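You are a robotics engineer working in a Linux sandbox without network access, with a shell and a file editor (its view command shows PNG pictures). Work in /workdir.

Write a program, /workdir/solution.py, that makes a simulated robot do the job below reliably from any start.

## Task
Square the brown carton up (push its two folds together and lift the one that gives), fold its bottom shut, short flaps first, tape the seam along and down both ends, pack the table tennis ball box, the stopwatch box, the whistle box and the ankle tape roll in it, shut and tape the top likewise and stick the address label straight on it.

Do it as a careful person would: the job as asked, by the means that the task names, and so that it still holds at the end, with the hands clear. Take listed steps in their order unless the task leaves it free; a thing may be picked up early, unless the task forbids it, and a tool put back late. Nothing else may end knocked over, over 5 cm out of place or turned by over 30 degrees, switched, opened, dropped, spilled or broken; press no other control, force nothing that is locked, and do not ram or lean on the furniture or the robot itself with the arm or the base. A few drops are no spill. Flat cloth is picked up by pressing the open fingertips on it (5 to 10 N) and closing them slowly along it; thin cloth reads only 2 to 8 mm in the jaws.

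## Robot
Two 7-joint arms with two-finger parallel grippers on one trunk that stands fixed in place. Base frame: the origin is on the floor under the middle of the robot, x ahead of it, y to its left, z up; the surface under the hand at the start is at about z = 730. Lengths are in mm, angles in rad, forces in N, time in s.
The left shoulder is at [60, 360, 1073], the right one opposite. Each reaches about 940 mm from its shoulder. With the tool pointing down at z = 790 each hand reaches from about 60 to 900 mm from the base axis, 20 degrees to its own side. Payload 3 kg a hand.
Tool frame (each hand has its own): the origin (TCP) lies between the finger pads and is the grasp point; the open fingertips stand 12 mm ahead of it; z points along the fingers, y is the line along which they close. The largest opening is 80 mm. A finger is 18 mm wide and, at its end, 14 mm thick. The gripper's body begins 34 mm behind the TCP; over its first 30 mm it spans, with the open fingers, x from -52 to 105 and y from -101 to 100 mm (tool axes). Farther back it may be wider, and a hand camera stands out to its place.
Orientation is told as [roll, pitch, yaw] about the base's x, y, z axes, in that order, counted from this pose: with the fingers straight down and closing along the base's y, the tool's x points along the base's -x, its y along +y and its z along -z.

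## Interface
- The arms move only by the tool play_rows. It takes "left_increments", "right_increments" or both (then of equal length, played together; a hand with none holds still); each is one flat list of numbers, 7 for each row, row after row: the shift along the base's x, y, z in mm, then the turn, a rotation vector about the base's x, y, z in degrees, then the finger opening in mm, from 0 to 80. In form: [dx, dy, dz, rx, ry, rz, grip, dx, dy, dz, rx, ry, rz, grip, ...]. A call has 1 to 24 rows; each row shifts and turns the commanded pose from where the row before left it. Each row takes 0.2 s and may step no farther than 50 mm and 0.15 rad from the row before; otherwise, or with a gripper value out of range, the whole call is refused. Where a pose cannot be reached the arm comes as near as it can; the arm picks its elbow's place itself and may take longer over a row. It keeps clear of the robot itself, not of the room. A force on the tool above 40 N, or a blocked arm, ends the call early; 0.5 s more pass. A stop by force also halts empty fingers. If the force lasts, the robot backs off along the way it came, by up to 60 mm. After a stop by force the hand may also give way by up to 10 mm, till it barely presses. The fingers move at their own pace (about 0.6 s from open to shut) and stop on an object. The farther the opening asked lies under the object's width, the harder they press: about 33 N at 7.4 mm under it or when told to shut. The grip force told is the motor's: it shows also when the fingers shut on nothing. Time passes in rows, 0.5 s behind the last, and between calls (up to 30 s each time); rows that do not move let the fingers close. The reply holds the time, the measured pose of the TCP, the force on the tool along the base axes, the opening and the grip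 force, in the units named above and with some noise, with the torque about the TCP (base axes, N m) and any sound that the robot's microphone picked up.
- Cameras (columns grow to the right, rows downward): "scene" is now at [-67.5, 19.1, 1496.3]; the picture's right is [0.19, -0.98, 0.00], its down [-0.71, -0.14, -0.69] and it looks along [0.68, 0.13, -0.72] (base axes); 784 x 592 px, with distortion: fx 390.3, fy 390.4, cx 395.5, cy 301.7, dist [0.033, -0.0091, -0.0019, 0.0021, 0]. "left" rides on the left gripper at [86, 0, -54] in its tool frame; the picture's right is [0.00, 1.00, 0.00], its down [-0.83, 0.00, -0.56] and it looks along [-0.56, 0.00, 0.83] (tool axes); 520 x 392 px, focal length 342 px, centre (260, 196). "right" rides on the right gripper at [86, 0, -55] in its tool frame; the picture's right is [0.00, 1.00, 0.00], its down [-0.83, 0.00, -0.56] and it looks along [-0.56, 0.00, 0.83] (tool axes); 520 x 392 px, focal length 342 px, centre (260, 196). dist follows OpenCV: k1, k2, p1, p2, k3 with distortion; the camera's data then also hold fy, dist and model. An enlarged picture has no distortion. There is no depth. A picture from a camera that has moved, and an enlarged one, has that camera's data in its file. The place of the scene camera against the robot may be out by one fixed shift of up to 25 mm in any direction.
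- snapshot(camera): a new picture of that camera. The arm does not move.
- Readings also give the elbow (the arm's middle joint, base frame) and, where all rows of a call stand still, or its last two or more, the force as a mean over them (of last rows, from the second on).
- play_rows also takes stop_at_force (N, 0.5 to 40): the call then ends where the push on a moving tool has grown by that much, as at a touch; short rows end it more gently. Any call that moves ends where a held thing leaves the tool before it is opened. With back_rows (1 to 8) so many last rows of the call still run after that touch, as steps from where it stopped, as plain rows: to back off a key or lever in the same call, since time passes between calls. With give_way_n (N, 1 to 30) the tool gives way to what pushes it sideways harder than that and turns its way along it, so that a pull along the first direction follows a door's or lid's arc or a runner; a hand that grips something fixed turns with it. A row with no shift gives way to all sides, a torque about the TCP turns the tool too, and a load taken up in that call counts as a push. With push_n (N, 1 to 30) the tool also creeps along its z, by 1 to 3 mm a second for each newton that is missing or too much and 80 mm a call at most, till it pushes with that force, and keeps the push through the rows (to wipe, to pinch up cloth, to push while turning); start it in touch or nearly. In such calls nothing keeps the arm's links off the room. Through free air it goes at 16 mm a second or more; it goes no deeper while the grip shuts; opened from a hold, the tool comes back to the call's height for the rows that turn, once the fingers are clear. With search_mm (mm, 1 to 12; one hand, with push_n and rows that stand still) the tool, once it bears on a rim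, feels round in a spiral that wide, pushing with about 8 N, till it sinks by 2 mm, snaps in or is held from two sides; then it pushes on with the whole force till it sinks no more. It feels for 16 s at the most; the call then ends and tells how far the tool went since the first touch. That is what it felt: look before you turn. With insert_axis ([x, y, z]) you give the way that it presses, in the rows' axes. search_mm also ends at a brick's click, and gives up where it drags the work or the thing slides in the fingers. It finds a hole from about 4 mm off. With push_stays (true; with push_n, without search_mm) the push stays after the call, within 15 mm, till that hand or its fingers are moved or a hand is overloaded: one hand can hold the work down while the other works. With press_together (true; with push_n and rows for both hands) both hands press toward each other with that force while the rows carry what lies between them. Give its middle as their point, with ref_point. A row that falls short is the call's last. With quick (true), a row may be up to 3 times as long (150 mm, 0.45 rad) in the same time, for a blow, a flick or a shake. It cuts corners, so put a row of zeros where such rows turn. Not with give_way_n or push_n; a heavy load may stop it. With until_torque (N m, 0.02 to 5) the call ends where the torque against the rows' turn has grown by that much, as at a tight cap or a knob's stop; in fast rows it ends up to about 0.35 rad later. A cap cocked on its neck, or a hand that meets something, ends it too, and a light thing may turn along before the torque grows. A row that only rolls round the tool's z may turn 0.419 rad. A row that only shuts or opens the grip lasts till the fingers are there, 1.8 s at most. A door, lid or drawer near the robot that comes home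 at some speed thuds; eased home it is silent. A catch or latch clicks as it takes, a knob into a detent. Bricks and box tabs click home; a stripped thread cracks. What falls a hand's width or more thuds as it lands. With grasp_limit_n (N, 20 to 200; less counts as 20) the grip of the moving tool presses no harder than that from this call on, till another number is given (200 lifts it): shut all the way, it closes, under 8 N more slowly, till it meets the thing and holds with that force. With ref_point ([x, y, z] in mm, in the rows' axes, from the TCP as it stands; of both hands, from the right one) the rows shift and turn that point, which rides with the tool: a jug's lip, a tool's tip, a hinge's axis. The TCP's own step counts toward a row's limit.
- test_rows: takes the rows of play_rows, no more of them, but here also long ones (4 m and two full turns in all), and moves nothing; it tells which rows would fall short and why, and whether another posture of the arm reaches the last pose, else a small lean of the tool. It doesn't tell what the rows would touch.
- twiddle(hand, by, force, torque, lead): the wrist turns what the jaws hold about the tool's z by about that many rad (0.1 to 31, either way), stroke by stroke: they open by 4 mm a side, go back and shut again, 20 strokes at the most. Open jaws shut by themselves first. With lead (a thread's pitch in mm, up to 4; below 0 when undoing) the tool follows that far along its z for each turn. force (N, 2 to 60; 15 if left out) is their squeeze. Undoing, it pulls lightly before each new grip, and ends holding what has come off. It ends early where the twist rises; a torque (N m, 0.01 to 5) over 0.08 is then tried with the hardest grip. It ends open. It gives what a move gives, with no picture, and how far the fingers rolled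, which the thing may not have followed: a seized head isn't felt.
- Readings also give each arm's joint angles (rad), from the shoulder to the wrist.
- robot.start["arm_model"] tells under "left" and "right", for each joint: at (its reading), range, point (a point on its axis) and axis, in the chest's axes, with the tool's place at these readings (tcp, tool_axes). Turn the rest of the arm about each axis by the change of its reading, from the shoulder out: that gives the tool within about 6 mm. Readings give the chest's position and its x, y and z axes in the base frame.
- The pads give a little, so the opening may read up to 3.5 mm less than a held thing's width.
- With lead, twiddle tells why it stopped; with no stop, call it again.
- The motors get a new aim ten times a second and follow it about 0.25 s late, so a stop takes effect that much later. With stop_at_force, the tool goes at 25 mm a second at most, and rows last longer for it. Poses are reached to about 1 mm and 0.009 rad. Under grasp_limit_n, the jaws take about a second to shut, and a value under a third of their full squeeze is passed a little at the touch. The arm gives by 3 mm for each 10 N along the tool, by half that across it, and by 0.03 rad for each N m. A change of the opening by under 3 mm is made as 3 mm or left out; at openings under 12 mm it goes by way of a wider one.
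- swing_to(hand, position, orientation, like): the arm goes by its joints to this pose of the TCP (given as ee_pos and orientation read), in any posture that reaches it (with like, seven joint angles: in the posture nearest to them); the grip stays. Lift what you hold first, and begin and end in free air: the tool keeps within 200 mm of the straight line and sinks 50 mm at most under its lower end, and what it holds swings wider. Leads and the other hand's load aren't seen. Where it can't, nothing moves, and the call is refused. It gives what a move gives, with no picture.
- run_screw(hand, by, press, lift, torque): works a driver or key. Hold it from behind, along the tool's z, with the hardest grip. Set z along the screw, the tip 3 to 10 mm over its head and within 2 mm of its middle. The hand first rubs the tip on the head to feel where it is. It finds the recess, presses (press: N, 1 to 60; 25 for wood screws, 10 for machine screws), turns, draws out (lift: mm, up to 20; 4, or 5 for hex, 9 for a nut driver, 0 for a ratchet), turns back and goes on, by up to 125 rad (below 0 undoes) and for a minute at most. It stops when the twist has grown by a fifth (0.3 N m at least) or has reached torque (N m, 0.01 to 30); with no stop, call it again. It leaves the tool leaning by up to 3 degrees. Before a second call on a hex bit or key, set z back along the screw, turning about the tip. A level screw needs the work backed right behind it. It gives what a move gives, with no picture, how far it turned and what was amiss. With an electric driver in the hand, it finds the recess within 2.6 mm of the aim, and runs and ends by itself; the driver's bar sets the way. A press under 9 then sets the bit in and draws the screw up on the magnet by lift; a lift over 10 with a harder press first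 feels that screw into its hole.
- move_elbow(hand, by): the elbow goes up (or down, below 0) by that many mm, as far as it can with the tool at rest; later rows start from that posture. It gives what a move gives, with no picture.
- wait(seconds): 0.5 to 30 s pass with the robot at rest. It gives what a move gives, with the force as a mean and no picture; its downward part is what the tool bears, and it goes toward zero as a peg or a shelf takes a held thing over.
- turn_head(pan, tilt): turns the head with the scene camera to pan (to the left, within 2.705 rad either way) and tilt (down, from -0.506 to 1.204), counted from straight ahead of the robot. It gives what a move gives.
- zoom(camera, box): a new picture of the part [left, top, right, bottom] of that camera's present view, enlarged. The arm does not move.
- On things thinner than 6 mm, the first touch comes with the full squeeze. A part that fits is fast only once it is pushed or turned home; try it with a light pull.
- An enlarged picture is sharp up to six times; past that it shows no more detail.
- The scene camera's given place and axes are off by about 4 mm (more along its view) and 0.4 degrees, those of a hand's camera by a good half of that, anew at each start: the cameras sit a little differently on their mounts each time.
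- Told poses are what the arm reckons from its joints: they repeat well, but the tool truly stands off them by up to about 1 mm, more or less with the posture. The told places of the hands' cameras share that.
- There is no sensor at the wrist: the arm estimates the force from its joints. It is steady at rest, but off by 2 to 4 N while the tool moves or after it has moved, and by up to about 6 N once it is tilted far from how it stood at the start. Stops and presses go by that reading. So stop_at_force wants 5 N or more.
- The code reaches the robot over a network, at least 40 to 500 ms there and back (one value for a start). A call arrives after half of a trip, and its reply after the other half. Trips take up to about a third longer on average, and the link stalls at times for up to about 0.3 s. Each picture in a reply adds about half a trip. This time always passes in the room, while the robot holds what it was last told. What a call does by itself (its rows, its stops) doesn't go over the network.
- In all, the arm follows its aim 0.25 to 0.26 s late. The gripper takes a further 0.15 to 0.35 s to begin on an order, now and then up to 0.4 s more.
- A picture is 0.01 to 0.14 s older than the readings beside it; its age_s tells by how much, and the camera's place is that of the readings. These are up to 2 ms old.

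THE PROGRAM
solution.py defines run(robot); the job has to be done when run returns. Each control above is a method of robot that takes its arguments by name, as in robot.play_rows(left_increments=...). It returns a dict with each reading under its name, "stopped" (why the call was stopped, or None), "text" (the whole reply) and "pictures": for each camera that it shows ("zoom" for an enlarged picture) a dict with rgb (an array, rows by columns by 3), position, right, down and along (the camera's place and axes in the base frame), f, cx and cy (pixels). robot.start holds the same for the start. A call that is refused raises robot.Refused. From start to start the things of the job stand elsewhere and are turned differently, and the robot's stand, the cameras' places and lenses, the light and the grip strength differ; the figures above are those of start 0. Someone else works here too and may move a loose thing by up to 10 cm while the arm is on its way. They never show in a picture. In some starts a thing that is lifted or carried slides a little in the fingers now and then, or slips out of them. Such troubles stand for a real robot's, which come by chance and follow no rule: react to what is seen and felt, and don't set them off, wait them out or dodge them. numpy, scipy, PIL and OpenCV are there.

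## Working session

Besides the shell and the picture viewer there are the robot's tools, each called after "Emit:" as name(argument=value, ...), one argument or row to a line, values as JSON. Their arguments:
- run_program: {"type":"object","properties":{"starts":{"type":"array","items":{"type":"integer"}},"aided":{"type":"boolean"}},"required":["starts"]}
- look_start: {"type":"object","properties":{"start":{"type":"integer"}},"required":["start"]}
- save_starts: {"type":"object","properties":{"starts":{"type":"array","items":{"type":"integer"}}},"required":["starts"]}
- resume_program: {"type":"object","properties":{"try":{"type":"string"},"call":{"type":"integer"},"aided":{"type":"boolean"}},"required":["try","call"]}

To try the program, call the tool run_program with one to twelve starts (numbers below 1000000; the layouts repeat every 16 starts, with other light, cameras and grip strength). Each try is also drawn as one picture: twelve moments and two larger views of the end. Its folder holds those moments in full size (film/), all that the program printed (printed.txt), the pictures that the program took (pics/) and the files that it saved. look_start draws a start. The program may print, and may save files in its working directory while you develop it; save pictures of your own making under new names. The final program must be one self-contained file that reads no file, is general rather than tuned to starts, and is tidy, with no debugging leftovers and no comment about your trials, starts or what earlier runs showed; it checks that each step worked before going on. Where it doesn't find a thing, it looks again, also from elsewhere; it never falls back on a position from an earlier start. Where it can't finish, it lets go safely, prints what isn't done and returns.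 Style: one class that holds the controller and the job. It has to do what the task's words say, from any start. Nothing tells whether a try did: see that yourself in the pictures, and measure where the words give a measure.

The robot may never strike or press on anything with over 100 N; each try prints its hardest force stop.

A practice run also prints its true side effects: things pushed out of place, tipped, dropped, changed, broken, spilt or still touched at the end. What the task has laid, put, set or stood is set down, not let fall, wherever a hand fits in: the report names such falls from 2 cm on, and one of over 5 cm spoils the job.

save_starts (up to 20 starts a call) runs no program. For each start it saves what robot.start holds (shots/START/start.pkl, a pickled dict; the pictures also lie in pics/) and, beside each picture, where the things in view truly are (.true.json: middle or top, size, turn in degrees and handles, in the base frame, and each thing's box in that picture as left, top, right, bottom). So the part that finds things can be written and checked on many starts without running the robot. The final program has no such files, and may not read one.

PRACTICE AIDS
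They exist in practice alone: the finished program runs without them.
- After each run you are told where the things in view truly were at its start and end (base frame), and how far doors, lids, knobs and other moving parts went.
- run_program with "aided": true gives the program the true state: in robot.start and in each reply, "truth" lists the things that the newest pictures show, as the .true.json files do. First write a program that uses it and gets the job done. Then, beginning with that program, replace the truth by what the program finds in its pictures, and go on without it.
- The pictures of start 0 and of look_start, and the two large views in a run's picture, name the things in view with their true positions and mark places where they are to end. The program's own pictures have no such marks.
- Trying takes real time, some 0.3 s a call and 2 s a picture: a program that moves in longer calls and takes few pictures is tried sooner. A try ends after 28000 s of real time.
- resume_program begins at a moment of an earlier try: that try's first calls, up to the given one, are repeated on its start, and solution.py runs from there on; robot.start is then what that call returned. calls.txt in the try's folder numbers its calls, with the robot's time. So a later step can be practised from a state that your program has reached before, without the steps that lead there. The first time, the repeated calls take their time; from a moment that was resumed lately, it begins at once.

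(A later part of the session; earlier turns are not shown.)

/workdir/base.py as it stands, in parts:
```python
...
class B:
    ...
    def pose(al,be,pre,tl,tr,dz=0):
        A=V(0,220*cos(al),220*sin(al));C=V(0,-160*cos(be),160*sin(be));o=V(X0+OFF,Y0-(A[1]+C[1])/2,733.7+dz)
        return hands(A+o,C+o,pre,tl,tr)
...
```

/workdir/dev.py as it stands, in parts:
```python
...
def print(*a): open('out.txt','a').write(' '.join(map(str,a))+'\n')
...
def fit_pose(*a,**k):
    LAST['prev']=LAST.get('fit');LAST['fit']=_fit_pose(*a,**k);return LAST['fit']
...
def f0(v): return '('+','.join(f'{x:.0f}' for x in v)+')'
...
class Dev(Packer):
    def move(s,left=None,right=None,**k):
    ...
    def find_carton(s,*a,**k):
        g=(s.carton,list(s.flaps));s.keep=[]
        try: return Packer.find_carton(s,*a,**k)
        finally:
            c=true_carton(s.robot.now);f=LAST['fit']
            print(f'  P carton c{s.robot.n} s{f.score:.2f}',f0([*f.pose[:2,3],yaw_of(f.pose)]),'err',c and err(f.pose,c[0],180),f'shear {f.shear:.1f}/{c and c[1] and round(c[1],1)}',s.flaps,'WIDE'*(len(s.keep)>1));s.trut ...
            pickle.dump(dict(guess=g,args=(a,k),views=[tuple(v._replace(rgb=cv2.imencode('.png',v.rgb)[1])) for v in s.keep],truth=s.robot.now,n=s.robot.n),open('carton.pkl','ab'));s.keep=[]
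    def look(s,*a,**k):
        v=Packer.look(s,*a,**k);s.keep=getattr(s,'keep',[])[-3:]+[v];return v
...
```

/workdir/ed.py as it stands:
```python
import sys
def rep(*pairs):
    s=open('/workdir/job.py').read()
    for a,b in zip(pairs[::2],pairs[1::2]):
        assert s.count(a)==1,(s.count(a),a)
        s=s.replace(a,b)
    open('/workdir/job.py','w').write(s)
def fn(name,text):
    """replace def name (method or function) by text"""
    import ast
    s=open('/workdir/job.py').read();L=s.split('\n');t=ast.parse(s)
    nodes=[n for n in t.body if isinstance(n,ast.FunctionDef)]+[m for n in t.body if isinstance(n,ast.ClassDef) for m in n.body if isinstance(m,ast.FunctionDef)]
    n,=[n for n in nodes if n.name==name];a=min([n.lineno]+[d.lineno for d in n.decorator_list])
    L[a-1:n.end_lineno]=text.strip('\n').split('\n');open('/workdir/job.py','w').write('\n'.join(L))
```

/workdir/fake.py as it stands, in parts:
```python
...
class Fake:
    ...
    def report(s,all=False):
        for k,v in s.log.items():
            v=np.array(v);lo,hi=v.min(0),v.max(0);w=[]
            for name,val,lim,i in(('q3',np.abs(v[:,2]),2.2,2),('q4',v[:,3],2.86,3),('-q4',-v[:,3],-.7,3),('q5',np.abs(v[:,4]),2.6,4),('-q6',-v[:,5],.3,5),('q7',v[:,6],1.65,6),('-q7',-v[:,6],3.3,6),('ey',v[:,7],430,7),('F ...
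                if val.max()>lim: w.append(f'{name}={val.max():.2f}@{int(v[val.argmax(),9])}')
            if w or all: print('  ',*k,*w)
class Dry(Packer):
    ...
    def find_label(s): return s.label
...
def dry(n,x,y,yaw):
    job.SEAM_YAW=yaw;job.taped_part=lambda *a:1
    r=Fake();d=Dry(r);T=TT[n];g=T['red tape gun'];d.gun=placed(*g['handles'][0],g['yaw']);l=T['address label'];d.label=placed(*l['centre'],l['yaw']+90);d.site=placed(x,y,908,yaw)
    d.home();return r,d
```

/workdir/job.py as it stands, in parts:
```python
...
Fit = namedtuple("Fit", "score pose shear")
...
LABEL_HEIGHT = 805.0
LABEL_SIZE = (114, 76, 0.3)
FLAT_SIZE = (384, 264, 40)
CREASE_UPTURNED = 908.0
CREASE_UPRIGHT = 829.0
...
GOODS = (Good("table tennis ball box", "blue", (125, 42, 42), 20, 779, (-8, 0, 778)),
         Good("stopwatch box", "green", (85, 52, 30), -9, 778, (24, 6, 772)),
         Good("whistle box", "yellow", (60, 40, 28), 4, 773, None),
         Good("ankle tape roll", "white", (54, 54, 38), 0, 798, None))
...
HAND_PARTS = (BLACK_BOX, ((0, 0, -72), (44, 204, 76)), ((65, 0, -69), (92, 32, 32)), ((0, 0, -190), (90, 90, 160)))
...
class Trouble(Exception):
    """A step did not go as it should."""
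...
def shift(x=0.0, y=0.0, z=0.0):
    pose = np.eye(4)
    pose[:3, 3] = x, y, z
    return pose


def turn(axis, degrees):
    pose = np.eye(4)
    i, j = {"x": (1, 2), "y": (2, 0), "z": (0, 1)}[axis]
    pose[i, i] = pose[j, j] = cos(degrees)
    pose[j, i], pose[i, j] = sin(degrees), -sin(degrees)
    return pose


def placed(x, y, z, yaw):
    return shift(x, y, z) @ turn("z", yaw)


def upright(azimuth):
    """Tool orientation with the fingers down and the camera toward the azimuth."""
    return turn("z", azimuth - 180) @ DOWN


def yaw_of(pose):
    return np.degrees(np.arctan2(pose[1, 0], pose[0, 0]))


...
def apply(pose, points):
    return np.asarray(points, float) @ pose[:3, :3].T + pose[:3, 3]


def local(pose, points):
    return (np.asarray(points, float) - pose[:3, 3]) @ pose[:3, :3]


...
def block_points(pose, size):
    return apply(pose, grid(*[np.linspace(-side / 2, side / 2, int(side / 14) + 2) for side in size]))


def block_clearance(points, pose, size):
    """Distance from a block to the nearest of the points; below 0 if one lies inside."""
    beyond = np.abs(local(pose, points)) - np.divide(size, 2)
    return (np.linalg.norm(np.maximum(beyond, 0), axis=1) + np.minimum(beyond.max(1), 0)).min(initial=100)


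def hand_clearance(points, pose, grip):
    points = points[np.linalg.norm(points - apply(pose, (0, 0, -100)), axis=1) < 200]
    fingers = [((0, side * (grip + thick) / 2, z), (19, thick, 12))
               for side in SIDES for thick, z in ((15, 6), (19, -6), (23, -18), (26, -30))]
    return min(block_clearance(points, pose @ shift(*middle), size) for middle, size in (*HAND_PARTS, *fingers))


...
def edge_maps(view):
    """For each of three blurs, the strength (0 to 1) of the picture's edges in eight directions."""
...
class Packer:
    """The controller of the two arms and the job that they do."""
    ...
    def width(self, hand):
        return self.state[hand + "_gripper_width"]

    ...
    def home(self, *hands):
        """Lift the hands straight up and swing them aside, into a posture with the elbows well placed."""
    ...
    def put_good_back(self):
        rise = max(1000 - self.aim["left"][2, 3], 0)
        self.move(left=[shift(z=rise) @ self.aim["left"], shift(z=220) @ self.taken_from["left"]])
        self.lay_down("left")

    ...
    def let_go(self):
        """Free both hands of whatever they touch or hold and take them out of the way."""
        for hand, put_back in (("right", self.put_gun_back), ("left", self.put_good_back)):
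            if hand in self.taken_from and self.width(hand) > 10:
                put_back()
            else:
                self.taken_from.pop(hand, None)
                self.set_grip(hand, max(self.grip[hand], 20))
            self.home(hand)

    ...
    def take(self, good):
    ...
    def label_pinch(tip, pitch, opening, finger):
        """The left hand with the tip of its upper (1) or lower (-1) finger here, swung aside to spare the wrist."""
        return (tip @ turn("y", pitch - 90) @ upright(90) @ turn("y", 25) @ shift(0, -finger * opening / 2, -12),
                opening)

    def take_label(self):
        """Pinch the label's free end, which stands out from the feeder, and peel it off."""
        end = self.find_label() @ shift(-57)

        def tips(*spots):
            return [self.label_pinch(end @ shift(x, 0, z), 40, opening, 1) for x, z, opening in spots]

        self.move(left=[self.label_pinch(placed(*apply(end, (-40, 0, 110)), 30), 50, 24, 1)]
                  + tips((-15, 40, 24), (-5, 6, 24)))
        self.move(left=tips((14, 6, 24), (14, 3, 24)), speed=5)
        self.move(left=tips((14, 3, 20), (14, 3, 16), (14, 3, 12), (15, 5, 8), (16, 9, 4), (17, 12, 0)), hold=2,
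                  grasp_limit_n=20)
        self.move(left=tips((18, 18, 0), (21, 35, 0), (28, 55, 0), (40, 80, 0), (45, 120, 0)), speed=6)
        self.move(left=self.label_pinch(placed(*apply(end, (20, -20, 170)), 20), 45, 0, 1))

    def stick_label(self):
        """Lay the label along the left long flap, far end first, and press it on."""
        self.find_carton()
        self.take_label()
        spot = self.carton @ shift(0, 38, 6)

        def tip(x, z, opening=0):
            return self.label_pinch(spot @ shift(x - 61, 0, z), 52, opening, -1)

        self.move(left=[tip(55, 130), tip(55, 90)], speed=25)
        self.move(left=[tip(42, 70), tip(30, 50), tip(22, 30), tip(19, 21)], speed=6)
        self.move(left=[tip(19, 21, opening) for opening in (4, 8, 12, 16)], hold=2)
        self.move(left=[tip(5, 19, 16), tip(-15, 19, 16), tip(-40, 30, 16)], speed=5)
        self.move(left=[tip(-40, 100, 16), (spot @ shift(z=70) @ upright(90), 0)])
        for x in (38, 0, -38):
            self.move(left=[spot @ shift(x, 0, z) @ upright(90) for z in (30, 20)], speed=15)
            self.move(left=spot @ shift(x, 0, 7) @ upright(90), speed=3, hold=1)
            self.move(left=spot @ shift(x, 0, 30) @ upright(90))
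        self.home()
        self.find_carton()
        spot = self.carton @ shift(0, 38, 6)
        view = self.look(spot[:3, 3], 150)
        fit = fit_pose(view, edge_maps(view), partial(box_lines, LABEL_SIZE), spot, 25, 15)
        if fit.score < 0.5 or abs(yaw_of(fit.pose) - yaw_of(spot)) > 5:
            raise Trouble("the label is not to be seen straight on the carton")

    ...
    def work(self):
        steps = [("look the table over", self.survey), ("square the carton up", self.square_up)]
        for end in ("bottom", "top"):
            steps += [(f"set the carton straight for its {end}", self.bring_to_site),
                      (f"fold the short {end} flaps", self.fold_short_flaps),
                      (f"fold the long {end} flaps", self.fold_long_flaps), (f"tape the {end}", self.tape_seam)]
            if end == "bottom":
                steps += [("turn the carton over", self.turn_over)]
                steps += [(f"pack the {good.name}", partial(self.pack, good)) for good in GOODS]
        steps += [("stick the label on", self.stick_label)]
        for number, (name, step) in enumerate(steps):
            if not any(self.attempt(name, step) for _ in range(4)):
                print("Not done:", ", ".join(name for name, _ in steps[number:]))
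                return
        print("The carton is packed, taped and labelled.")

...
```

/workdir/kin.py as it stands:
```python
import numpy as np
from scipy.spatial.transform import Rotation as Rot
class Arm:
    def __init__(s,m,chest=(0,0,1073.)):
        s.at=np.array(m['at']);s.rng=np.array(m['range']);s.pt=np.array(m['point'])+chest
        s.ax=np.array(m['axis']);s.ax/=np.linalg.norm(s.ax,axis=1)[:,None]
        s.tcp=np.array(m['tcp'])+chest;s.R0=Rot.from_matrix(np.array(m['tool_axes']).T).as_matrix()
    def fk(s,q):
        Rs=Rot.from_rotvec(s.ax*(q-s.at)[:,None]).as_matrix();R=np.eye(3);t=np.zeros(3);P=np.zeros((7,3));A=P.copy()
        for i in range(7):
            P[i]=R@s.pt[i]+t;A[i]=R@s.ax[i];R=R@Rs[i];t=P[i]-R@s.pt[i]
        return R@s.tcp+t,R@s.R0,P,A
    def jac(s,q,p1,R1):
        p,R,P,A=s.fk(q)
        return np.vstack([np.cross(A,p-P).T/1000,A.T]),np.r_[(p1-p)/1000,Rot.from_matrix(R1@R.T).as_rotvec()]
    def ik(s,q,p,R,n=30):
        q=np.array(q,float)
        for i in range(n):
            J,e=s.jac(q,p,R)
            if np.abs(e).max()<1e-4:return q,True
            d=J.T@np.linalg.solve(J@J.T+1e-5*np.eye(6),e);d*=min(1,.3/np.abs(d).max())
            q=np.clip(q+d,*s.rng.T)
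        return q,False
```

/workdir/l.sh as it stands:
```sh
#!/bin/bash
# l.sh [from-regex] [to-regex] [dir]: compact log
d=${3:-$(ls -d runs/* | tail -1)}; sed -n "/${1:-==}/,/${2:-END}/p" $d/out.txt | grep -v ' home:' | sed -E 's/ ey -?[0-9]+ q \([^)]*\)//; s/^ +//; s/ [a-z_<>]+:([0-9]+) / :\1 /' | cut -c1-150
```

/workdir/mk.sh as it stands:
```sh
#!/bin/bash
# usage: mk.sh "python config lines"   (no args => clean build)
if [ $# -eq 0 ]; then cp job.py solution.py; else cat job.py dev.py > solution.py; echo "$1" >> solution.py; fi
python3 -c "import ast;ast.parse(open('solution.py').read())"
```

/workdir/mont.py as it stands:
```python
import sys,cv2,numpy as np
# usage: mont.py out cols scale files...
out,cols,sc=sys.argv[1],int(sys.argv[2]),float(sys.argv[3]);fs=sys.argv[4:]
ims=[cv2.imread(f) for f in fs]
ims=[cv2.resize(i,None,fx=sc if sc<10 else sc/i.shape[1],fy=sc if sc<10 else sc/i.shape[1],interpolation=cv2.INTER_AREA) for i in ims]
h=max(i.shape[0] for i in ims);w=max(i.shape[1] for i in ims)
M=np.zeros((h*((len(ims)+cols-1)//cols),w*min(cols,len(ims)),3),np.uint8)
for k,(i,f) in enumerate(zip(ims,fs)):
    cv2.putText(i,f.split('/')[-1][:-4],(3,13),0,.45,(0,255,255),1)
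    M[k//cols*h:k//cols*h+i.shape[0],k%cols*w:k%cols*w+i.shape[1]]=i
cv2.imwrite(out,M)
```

```bash
cd /workdir && ./l.sh "== stick" END runs/063_start20 | grep -E "LAB|^L" | head -50; ls runs/063_start20/pics | tail -20; python3 mont.py v/m.png 4 400 $(ls runs/063_start20/pics/*right.png | tail -11)
```

```text
L :1197 c161 (517,229,808) e (-0.4,-1.0,-0.4) F (-1,-1,2) w 24.3 
L :1199 c162 (535,236,806) e (-0.3,-0.5,-0.3) F (1,-2,2) w 24.3 
L :1200 c163 (545,240,824) e (-0.4,-0.8,-0.3) F (-2,-3,4) w 3.4 
L :1202 c164 (572,249,931) e (0.2,-1.0,-0.7) F (-0,-2,-1) w 0.4 
L :1203 c165 (555,221,982) e (0.1,-1.9,-1.2) F (1,-1,1) w 0.4 
L :1419 c167 (528,-2,1012) e (-1.2,-1.2,-0.1) F (-0,-2,2) w 0.4 
L :1418 c168 (517,-8,992) e (-0.9,-0.7,-0.2) F (0,-2,2) w 0.4 
LAB (15,37,45) 43
L :1418 c170 (507,-14,972) e (-0.3,-1.1,-0.3) F (0,-1,2) w 0.4 
LAB (9,37,35) 29
L :1418 c172 (500,-17,952) e (-0.2,-0.2,-0.6) F (0,-0,3) w 0.4 
LAB (3,37,24) 8
L :1418 c174 (498,-19,945) e (0.3,-0.6,1.0) F (2,0,7) w 0.4 
LAB (2,37,21) 1
L :1418 c176 (499,-18,944) e (-0.4,-0.6,-0.3) F (1,0,2) w 4.9 
LAB (2,37,20) 0
L :1418 c178 (500,-17,946) e (-0.5,-0.4,-0.3) F (-1,-2,1) w 8.0 
LAB (3,38,20) 0
L :1418 c180 (502,-17,947) e (-0.3,-1.3,-0.6) F (-3,-2,1) w 11.8 
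LAB (2,37,20) 0
L :1418 c182 (503,-16,948) e (-0.5,-0.6,-0.4) F (-2,-1,1) w 16.0 
LAB (2,37,20) 0
L :1418 c184 (491,-22,946) e (0.0,-0.1,-1.0) F (-0,-1,2) w 16.0 
LAB (-2,37,15) 0
L :1418 c186 (474,-32,946) e (0.3,-0.8,-0.6) F (0,-0,1) w 16.0 
LAB (-5,37,6) 0
L :1418 c188 (451,-44,956) e (-0.4,-1.1,-1.0) F (1,0,2) w 16.0 
LAB (-5,37,6) 0
L :1418 c190 (451,-44,1027) e (-0.6,-1.2,-0.7) F (0,1,0) w 16.0 
LAB (-5,37,6) 0
L :1418 c193 (538,8,983) e (-0.4,-0.6,-0.7) F (-1,1,1) w 0.0 
LAB (-5,37,6) 0
L :1419 c195 (571,26,933) e (-0.9,-0.8,-0.8) F (-1,2,0) w 0.0 
L :1419 c196 (572,24,926) e (-0.1,-2.6,4.9) F (-4,1,14) w 0.0 
L :1419 c197 (572,26,944) e (0.1,-0.5,-0.5) F (-1,1,-1) w 0.0 
L :1419 c198 (538,8,934) e (-1.0,-1.5,-0.5) F (-2,0,2) w 0.0 
L :1419 c199 (538,7,926) e (-0.2,-1.8,5.1) F (-5,1,15) w 0.0 
L :1419 c200 (538,8,943) e (-0.3,-0.8,-1.1) F (-1,0,-1) w 0.0 
L :1419 c201 (504,-10,934) e (-1.0,-1.8,-0.2) F (-2,2,1) w 0.0 
L :1419 c202 (505,-11,926) e (-0.3,-2.7,5.1) F (-2,2,15) w 0.0 
L :1419 c203 (504,-10,943) e (-0.7,-1.2,-0.8) F (-1,1,0) w 0.0 
L :1419 c204 (505,-9,1049) e (-0.2,-0.7,-0.6) F (-1,0,0) w 0.0 
212_right.json
212_right.png
215_right.json
215_right.png
217_right.json
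217_right.png
219_right.json
219_right.png
221_right.json
221_right.png
223_right.json
223_right.png
225_right.json
225_right.png
228_right.json
228_right.png
243_zoom.json
243_zoom.png
244_zoom.json
244_zoom.png
```

View /workdir/v/m.png

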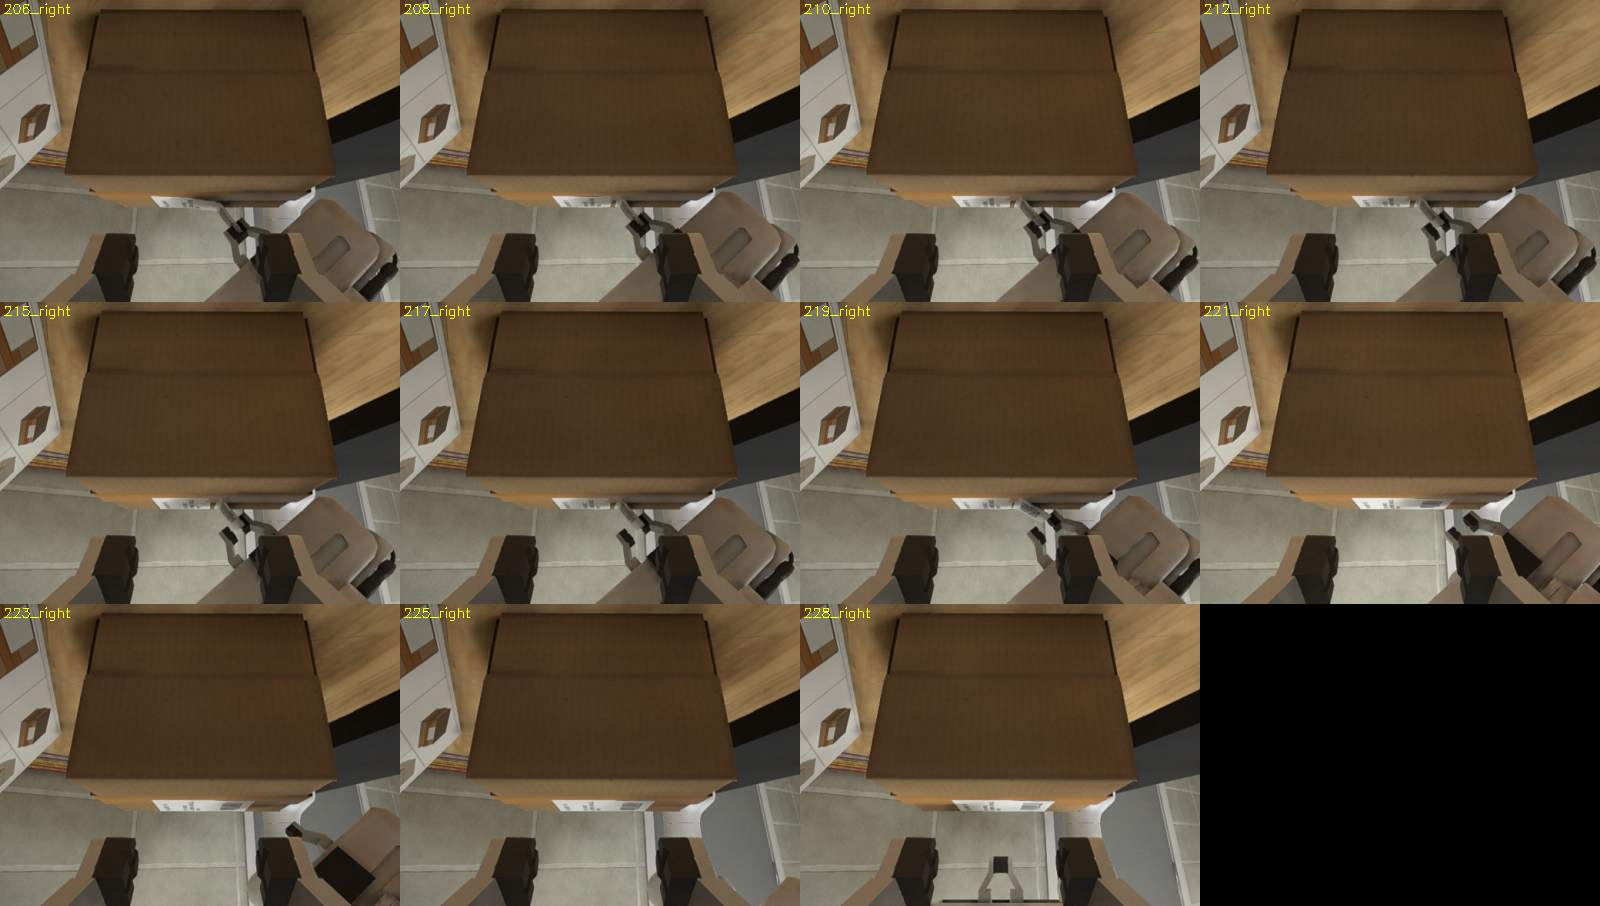

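```bash
cd /workdir && cat > t14.py <<'EOF'
from job import *
spot=np.eye(4)
def tip(x,z,o=0): return Packer.label_pinch(spot@shift(x-61,0,z),52,o,-1)
def pts(pose): return np.concatenate([block_points(pose@shift(*m),s) for m,s in HAND_PARTS])
for az in (-45,-60,-75,-90):
  for lean in (15,20,25):
    R=shift(38,-8)@turn('z',az)@turn('y',lean)@upright(0)@shift(-9,0,-12)
    p=pts(R);p2=pts(shift(z=40)@R)
    print(az,lean,'low',p[:,2].min().round(),[round(hand_clearance(q,*tip(19,21,o))) for q in (p,p2) for o in(0,16)])
EOF
python3 t14.py; cat t9.py | head -50; grep -h " ff " runs/0[456]*/out.txt /dev/null | wc -l; for d in runs/0[456]*; do f=$(grep -m1 -o " ff [0-9.]*" $d/out.txt 2>/dev/null); [ -n "$f" ] && echo ${d#*_} $f; done | sort -u -k1,1 | tr '\n' ';'
```

```text
-45 15 low 36.0 [-7, -15, -13, -14]
-45 20 low 26.0 [0, -8, -8, -8]
-45 25 low 16.0 [7, -1, -3, -5]
-60 15 low 36.0 [-13, -15, -22, -22]
-60 20 low 26.0 [-6, -12, -17, -17]
-60 25 low 16.0 [1, -7, -11, -13]
-75 15 low 36.0 [-18, -18, -19, -19]
-75 20 low 26.0 [-19, -19, -22, -22]
-75 25 low 16.0 [-13, -13, -20, -21]
-90 15 low 36.0 [-22, -22, -22, -22]
-90 20 low 26.0 [-22, -22, -22, -22]
-90 25 low 16.0 [-21, -21, -22, -22]
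from fake import *
for n,x,y,yaw in((20,549,-58,26),(16,580,-25,20),(28,615,-50,15),(28,615,0,17)):
    r,d=dry(n,x,y,yaw);print(n,yaw)
    for z in(908,829):
        r.tag=z;d.carton=placed(x,y,z,yaw);d.flaps=[0]*4
        d.fold_short_flaps();d.fold_long_flaps();d.tape_seam()
        if z==908:d.turn_over()
    try:d.stick_label()
    except AttributeError:pass
    r.report()
81
start16 ff 37.2;start18 ff 29.8;start20 ff 21.0;start22 ff 32.3;start25 ff 41.8;start31 ff 24.0;
```

```bash
cd /workdir && cat > t14.py <<'EOF'
from job import *
spot=np.eye(4)
def tip(x,z,o=0): return Packer.label_pinch(spot@shift(x-61,0,z),52,o,-1)
def pts(pose): return np.concatenate([block_points(pose@shift(*m),s) for m,s in HAND_PARTS])
for az in (-20,-35,-50,-65,-80):
  o=[]
  for lean in (25,35,45):
    R=shift(40,-10)@turn('z',az)@turn('y',lean)@upright(0)@shift(-9,0,-12)
    p=pts(R);p2=pts(shift(z=20)@R)
    o.append((lean,round(block_clearance(p,shift(0,-38,-50),(226,166,100))),[round(hand_clearance(q,*tip(19,21,16))) for q in (p,p2)]))
  print(az,o)
EOF
python3 t14.py; cat fake.py
```

```text
-20 [(25, 29, [8, 0]), (35, 18, [17, 9]), (45, 7, [29, 18])]
-35 [(25, 22, [5, 2]), (35, 8, [14, 9]), (45, -1, [24, 15])]
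-50 [(25, 16, [-2, 1]), (35, -5, [8, 7]), (45, -15, [17, 12])]
-65 [(25, 16, [-7, -7]), (35, -5, [-2, 0]), (45, -15, [0, 2])]
-80 [(25, 16, [-17, -22]), (35, 2, [-9, -16]), (45, -8, [-7, -10])]
"""kinematic dry run of job.py: joint margins per function"""
import job,sys,pickle,collections
from job import *
from kin import Arm
np.set_printoptions(suppress=True,precision=2,linewidth=200)
st=pickle.load(open('shots/4/start.pkl','rb'));TT=pickle.load(open('TT.pkl','rb'))
class Fake:
    Refused=KeyError
    def __init__(s):
        s.A={h:Arm(st['arm_model'][h]) for h in HANDS};s.q={h:np.array(st[h+'_joint angles']) for h in HANDS};s.g={h:80 for h in HANDS}
        s.P={h:list(s.A[h].fk(s.q[h])[:2]) for h in HANDS};s.log=collections.defaultdict(list);s.w={h:0 for h in HANDS};s.start=s.rd();s.tag=''
    def rd(s):
        o=dict(text='heard: rip snap',stopped=None)
        for h in HANDS:
            p,R=s.P[h];o[h+'_ee_pos']=p;o[h+'_orientation']=Rotation.from_matrix(R@DOWN[:3,:3]).as_euler('xyz');o[h+'_gripper_width']=max(s.g[h],s.w[h])
            o[h+'_elbow']=s.A[h].fk(s.q[h])[2][3];o[h+'_force']=o[h+'_torque']=np.zeros(3);o[h+'_finger_force']=30;o[h+'_joint angles']=s.q[h]
        return o
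    def play_rows(s,**k):
        f=sys._getframe(1)
        while f.f_code.co_name in('move_both','roll','set_grip','carry','move','play','swing'): f=f.f_back
        for h in HANDS:
            for r in np.reshape(k.get(h+'_increments',[]),(-1,7)):
                s.P[h]=[s.P[h][0]+r[:3],Rotation.from_rotvec(r[3:6],degrees=True).as_matrix()@s.P[h][1]];s.g[h]=r[6]
                s.q[h],ok=s.A[h].ik(s.q[h],*s.P[h]);s.log[s.tag,f.f_code.co_name,h[0]].append([*s.q[h],s.A[h].fk(s.q[h])[2][3][1],not ok,f.f_lineno])
        return s.rd()
    def swing_to(s,hand,position,orientation,like):
        s.P[hand]=[np.array(position),Rotation.from_euler('xyz',orientation).as_matrix()@DOWN[:3,:3]];s.q[hand]=s.A[hand].ik(like,*s.P[hand])[0];return s.rd()
    def move_elbow(s,hand,by):
        A=s.A[hand];z0=A.fk(s.q[hand])[2][3][2]
        for i in range(60):
            q=s.q[hand];n=np.linalg.svd(A.jac(q,*s.P[hand])[0])[2][-1];z=A.fk(q)[2][3][2]
            c=[A.ik(q+d*n,*s.P[hand])[0] for d in(.05,-.05)];b=max(c,key=lambda q:np.sign(by)*A.fk(q)[2][3][2]);zb=A.fk(b)[2][3][2]
            if (zb-z)*np.sign(by)<.8 or abs(zb-z0)>abs(by): break
            s.q[hand]=b
        return s.rd()
    def report(s,all=False):
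        for k,v in s.log.items():
            v=np.array(v);lo,hi=v.min(0),v.max(0);w=[]
            for name,val,lim,i in(('q3',np.abs(v[:,2]),2.2,2),('q4',v[:,3],2.86,3),('-q4',-v[:,3],-.7,3),('q5',np.abs(v[:,4]),2.6,4),('-q6',-v[:,5],.3,5),('q7',v[:,6],1.65,6),('-q7',-v[:,6],3.3,6),('ey',v[:,7],430,7),('FAIL',v[:,8],.5,8)):
                if val.max()>lim: w.append(f'{name}={val.max():.2f}@{int(v[val.argmax(),9])}')
            if w or all: print('  ',*k,*w)
class Dry(Packer):
    def find_carton(s,*a,**k): pass
    def wrist_view(s,h): pass
    def look(s,*a): pass
    def take_gun(s):
        g=gun_grasp(s.gun);s.move(right=[shift(z=150)@g,g]);s.home('right');s.taken_from['right']=g
    def find_label(s): return s.label
    def heard(s,x): return True
def dry(n,x,y,yaw):
    job.SEAM_YAW=yaw;job.taped_part=lambda *a:1
    r=Fake();d=Dry(r);T=TT[n];g=T['red tape gun'];d.gun=placed(*g['handles'][0],g['yaw']);l=T['address label'];d.label=placed(*l['centre'],l['yaw']+90);d.site=placed(x,y,908,yaw)
    d.home();return r,d
```

```bash
cd /workdir && python3 - <<'EOF'
from ed import *
fn('take_label','''
    def fit_label(self, pose, reach, swing):
        view = self.look(pose[:3, 3], 150)
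        return fit_pose(view, edge_maps(view), partial(box_lines, LABEL_SIZE), pose, reach, swing)

    def take_label(self):
        """Pinch the label's free end, which stands out from the feeder, and peel it off."""
        label = self.find_label()
        end = label @ shift(-57)

        def tips(*spots):
            return [self.label_pinch(end @ shift(x, 0, z), 40, opening, 1) for x, z, opening in spots]

        self.move(left=[self.label_pinch(placed(*apply(end, (-40, 0, 110)), 30), 50, 24, 1), *tips((-20, 60, 24))])
        if self.move(left=tips((-15, 40, 24), (-5, 6, 24), (14, 6, 24), (14, 3, 24)), speed=5, stop_at_force=14):
            raise Trouble("something stands in the way to the label")
        self.move(left=tips((14, 3, 20), (14, 3, 16), (14, 3, 12), (15, 5, 8), (16, 9, 4), (17, 12, 0)), hold=2,
                  grasp_limit_n=20)
        self.taken_from["left"] = self.aim["left"]
        self.move(left=tips((18, 18, 0), (21, 35, 0), (28, 55, 0), (40, 80, 0), (45, 120, 0)), speed=6)
        self.move(left=self.label_pinch(placed(*apply(end, (20, -20, 170)), 20), 45, 0, 1))
        if self.fit_label(label, 3, 2).score > 0.7:
            raise Trouble("the label stayed on the feeder")
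''')
fn('stick_label','''
    def lay_label(self):
        """Lay the label along the left long flap; the right hand pins its far end while the left comes off the glue."""
        self.find_carton()
        self.take_label()
        spot = self.carton @ shift(*LABEL_SPOT)

        def tip(x, z, opening=0):
            return self.label_pinch(spot @ shift(x - 61, 0, z), 52, opening, -1)

        def pin(x, y, z):
            return spot @ shift(x, y, z) @ turn("z", -25) @ turn("y", 38) @ upright(0) @ shift(-9, 0, -12), 0

        beside = spot @ shift(0, -260, 130) @ upright(-100), 0
        self.move(left=[tip(55, 130), tip(55, 90)], speed=25)
        self.move(left=[tip(42, 70), tip(30, 50), tip(22, 30), tip(19, 22)], speed=6)
        self.move(right=[beside, pin(80, -60, 60), pin(50, -15, 20)], speed=25)
        self.move(right=[pin(40, -10, 6), pin(40, -10, -4)], speed=3, hold=1)
        self.move(left=[tip(19, 22, opening) for opening in (4, 8, 12, 16)], hold=2)
        del self.taken_from["left"]
        self.move(left=[tip(5, 20, 16), tip(-15, 20, 16), tip(-40, 30, 16)], speed=5)
        self.move(right=[pin(42, -10, 10), pin(80, -60, 60), beside], speed=25)
        self.home("right")
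        self.move(left=[tip(-40, 100, 16), (spot @ shift(z=70) @ upright(90), 0)])

    def press_label(self):
        """Press the label on from end to end and see that it lies straight."""
        spot = self.carton @ shift(*LABEL_SPOT)
        self.move(left=(spot @ shift(z=70) @ upright(90), 0))
        for x in (38, 0, -38):
            self.move(left=[spot @ shift(x, 0, z) @ upright(90) for z in (30, 20)], speed=15)
            self.move(left=spot @ shift(x, 0, 7) @ upright(90), speed=3, hold=1)
            self.move(left=spot @ shift(x, 0, 30) @ upright(90))
        self.home()
        self.find_carton()
        fit = self.fit_label(self.carton @ shift(*LABEL_SPOT), 25, 15)
        if fit.score < 0.5 or abs(yaw_of(fit.pose) - yaw_of(self.carton)) > 5:
            raise Trouble("the label is not to be seen straight on the carton")
''')
rep('''        self.move(left=[tip(-40, 100, 16), (spot @ shift(z=70) @ upright(90), 0)])
''','''        self.move(left=tip(-40, 100, 16))
''','LABEL_SIZE = (114, 76, 0.3)\n','LABEL_SIZE = (114, 76, 0.3)\nLABEL_SPOT = (0, 38, 6)\n',
'[("stick the label on", self.stick_label)]','[("lay the label on", self.lay_label), ("press the label down", self.press_label)]',
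'if hand in self.taken_from and self.width(hand) > 10:','if hand in self.taken_from and (hand == "left" or self.width(hand) > 10):')
s=open('dev.py').read().replace('stick_label','press_label');open('dev.py','w').write(s)
EOF
cat > t14.py <<'EOF'
from fake import *
for n,x,y,yaw in((20,549,-58,27),(20,556,40,27),(16,585,-25,21),(16,585,60,21),(16,585,-100,21),(28,615,-50,15),(28,625,30,17)):
    r,d=dry(n,x,y,yaw);print(n,x,y,yaw);d.fit_label=lambda *a:Fit(.6,d.carton,0)
    d.carton=placed(x,y,829,yaw);d.lay_label();d.press_label()
    r.report()
EOF
python3 t14.py; grep -h "PLAN" runs/05[0-9]*/out.txt runs/06*/out.txt | grep -E ",(1[5-9]|2[0-9])\) " | awk '{print $2,$4}' | sort -u | tr '\n' ' '
```

```text
20 549 -58 27
20 556 40 27
    lay_label r -q4=-0.17@1230 FAIL=1.00@1229
16 585 -25 21
    lay_label r -q4=-0.10@1229 FAIL=1.00@1229
    home r -q4=-0.10@537 FAIL=1.00@537
16 585 60 21
    lay_label r -q4=-0.10@1234 FAIL=1.00@1229
    home r -q4=-0.10@537 FAIL=1.00@537
16 585 -100 21
28 615 -50 15
    lay_label r -q4=-0.10@1230 FAIL=1.00@1229
    home r -q4=-0.10@537 FAIL=1.00@537
28 625 30 17
    lay_label r -q4=-0.62@1234 FAIL=1.00@1229
(556,-20,27) 256.0 (558,-20,26) 258.0 (585,-20,21) 406.0 (585,-20,21) 408.0 (585,-44,21) 406.0 (585,-44,21) 408.0 (612,-44,15) 508.0 (614,-44,15) 510.0 
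```

```bash
cd /workdir && cat > t15.py <<'EOF'
from job import *
spot=np.eye(4)
def tip(x,z,o=0): return Packer.label_pinch(spot@shift(x-61,0,z),52,o,-1)
def pts(pose): return np.concatenate([block_points(pose@shift(*m),s) for m,s in HAND_PARTS])
for cam,Y in((180,38),(0,-38)):
 for az in (-60,-75,-90):
  o=[]
  for lean in (35,45,55,65):
    R=shift(40,-15)@turn('z',az)@turn('y',lean)@upright(cam)@shift(9 if cam else -9,0,-12)
    p=pts(R);p2=pts(shift(0,-15,15)@R)
    o.append((lean,round(block_clearance(p,shift(0,-Y,-50),(226,166,100))),[round(hand_clearance(q,*tip(19,21,16))) for q in (p,p2)]))
  print(cam,az,o)
EOF
python3 t15.py
```

```text
180 -60 [(35, 23, [2, -2]), (45, 11, [2, 0]), (55, -2, [5, 8]), (65, -14, [11, 21])]
180 -75 [(35, 23, [-2, -8]), (45, 11, [-4, -5]), (55, -2, [-3, -2]), (65, -14, [5, 8])]
180 -90 [(35, 23, [-17, -14]), (45, 11, [-10, -10]), (55, -2, [-7, -10]), (65, -14, [-8, -9])]
0 -60 [(35, 30, [2, 2]), (45, 23, [5, 9]), (55, 16, [14, 20]), (65, 8, [24, 33])]
0 -75 [(35, 30, [-2, -8]), (45, 23, [-4, -5]), (55, 16, [-3, -2]), (65, 8, [5, 8])]
0 -90 [(35, 31, [-17, -14]), (45, 26, [-10, -10]), (55, 22, [-7, -10]), (65, 19, [-8, -9])]
```

```bash
cd /workdir && cat > t15.py <<'EOF'
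from job import *
spot=np.eye(4)
def tip(x,z,o=0): return Packer.label_pinch(spot@shift(x-61,0,z),52,o,-1)
def pts(pose): return np.concatenate([block_points(pose@shift(*m),s) for m,s in HAND_PARTS])
for az in (0,10,20):
  o=[]
  for lean in (20,30,40):
    R=shift(40,-12)@turn('z',az)@turn('x',lean)@upright(90)@shift(9,47,-12)
    p=pts(R);p2=pts(shift(0,-15,15)@R)
    o.append((lean,round(block_clearance(p,shift(0,-38,-50),(226,166,100))),[round(hand_clearance(q,*tip(19,21,16))) for q in (p,p2)]))
  print(az,o,R[:3,3])
EOF
python3 t15.py; python3 - <<'EOF'
from ed import *
rep('''turn("z", -25) @ turn("y", 38) @ upright(0) @ shift(-9, 0, -12), 0

        beside = spot @ shift(0, -260, 130) @ upright(-100), 0
''','''turn("z", 10) @ turn("x", 30) @ upright(90) @ shift(9, 47, -12), 80

''','[beside, pin(80, -60, 60), pin(50, -15, 20)], speed=25','[pin(50, -150, 90), pin(45, -30, 22)], speed=25',
'[pin(40, -10, 6), pin(40, -10, -4)]','[pin(40, -12, 6), pin(40, -12, -4)]','[pin(42, -10, 10), pin(80, -60, 60), beside]','[pin(42, -16, 12), pin(50, -150, 90)]')
EOF
python3 t14.py
```

```text
0 [(20, 39, [-17, -19]), (30, 29, [-9, -5]), (40, 17, [2, 3])] [ 87.         -12.81905133  14.9776218 ]
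10 [(20, 39, [-18, -10]), (30, 29, [-1, 2]), (40, 17, [10, 12])] [86.42819116 -4.64514375 14.9776218 ]
20 [(20, 39, [-9, -2]), (30, 29, [6, 10]), (40, 17, [18, 18])] [84.44568523  3.30529025 14.9776218 ]
20 549 -58 27
20 556 40 27
16 585 -25 21
16 585 60 21
16 585 -100 21
28 615 -50 15
28 625 30 17
```

```bash
cd /workdir && sed -i 's/turn("z", 10) @ turn("x", 30) @ upright(90) @ shift(9, 47, -12), 80/turn("z", 20) @ turn("x", 40) @ upright(90) @ shift(9, 47, -12), 80/' job.py && python3 t14.py && cat > exp_label.txt <<'EOF'
FAILS=0;ONLY=('look','square','bottom','label')
_mv=Dev.move
def mv(s,left=None,right=None,**k):
    r=_mv(s,left,right,**k)
    if sys._getframe(1).f_code.co_name=='lay_label': s.look(s.carton[:3,3],200);t=s.robot.now.get('address label');print('  LAB',t and f0(local(s.carton,t['centre'])),t and t['tilt'])
    return r
_tl=Dev.take_label
def tl(d):
    if d.front>300: d.take(GOODS[1]);d.taken_from['left']=shift(-70,-100,-10)@d.taken_from['left'];d.put_good_back();d.home()
    _tl(d);Dev.move=mv
Dev.take_label=tl
EOF
./mk.sh "$(cat exp_label.txt)"
```

```text
20 549 -58 27
20 556 40 27
16 585 -25 21
16 585 60 21
16 585 -100 21
28 615 -50 15
28 625 30 17
    home r -q4=-0.50@537 FAIL=1.00@537
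```

Emit:
run_program(
  starts=[25],
  aided=true,
)

```text
start 25: the program ran to its end; ended at 369 s after 166 calls; force stops 0; side effects: none; picture: runs/064_start25/film.png
truly, at the start (base frame, mm): brown carton middle [555.0, -15.0, 732.0], turned -71.0 degrees; table tennis ball box middle [618.0, 254.0, 761.0], turned -91.0 degrees; brown carton inside top [513.0, -30.0, 813.0], turned -71.0 degrees; stopwatch box middle [537.0, 211.0, 755.0], turned -91.0 degrees; whistle box middle [544.0, 321.0, 754.0], turned -91.0 degrees; ankle tape roll middle [469.0, 292.0, 759.0], turned -91.0 degrees; address label middle [716.0, 197.0, 805.0], turned -89.0 degrees; brown carton back wall middle [608.0, -166.0, 741.0], turned to 178.0 degrees (shut 90.0, open 0.0); brown carton back bottom flap middle [522.0, -196.0, 741.0], turned to 0.0 degrees (shut 90.0, open 0.0); gear board middle [543.0, 256.0, 735.0], turned -91.0 degrees; brown carton left wall middle [545.0, 14.0, 738.0], turned to 2.0 degrees (shut 90.0, open 0.0); brown carton back top flap middle [694.0, -135.0, 741.0], turned to 0.0 degrees (shut 90.0, open 0.0); brown carton front bottom flap middle [469.0, -45.0, 732.0], turned to 0.0 degrees (shut 90.0, open 0.0); brown carton left bottom flap middle [463.0, -15.0, 738.0], turned to 0.0 degrees (shut 90.0, open 0.0); brown carton front top flap middle [641.0, 16.0, 732.0], turned to 0.0 degrees (shut 90.0, open 0.0); brown carton left top flap middle [628.0, 43.0, 738.0], turned to 0.0 degrees (shut 90.0, open 0.0)
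truly, at the end (base frame, mm): brown carton middle [555.0, 27.0, 861.0], turned -159.0 degrees; table tennis ball box middle [618.0, 254.0, 761.0], turned -91.0 degrees; brown carton inside top [585.0, -49.0, 906.0], turned -159.0 degrees; stopwatch box middle [541.0, 211.0, 755.0], turned -89.0 degrees; whistle box middle [544.0, 321.0, 754.0], turned -91.0 degrees; ankle tape roll middle [469.0, 292.0, 759.0], turned -91.0 degrees; address label middle [716.0, 197.0, 805.0], turned -89.0 degrees; brown carton right bottom flap middle [521.0, -73.0, 908.0], turned to 90.0 degrees (shut 90.0, open 0.0); brown carton right wall middle [483.0, -89.0, 861.0], turned to 91.5 degrees (shut 90.0, open 0.0); brown carton back bottom flap middle [604.0, -86.0, 912.0], turned to 90.2 degrees (shut 90.0, open 0.0); brown carton back wall middle [619.0, -124.0, 861.0], turned to 88.5 degrees (shut 90.0, open 0.0); gear board middle [543.0, 256.0, 735.0], turned -91.0 degrees; red tape gun middle [622.0, -405.0, 769.0], turned -4.0 degrees; brown carton front bottom flap middle [570.0, -11.0, 912.0], turned to 90.3 degrees (shut 90.0, open 0.0); brown carton right top flap middle [483.0, -89.0, 774.0], turned to -0.0 degrees (shut 90.0, open 0.0); tape gun board middle [628.0, -411.0, 735.0], turned -94.0 degrees
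truly, parts that move: brown carton back wall turns from 90 (shut) to 0 (open) degrees: 178 at the start, 45 to 178 on the way, 88.5 at the end; brown carton back bottom flap turns from 90 (shut) to 0 (open) degrees: 0 at the start, -4.5 to 90.3 on the way, 90.2 at the end; brown carton left wall turns from 90 (shut) to 0 (open) degrees: 2 at the start, 2 to 135 on the way, 91.5 at the end; brown carton back top flap turns from 90 (shut) to 0 (open) degrees: 0 at the start, 0 to 3.4 on the way, 1.1 at the end; brown carton front bottom flap turns from 90 (shut) to 0 (open) degrees: 0 at the start, -1.4 to 90.3 on the way, 90.3 at the end; brown carton left bottom flap turns from 90 (shut) to 0 (open) degrees: 0 at the start, 0 to 121.7 on the way, 90 at the end; brown carton front top flap turns from 90 (shut) to 0 (open) degrees: 0 at the start, 0 to 2.1 on the way, 1.1 at the end; brown carton left top flap turns from 90 (shut) to 0 (open) degrees: 0 at the start, 0 to 0 on the way, 0 at the end
```

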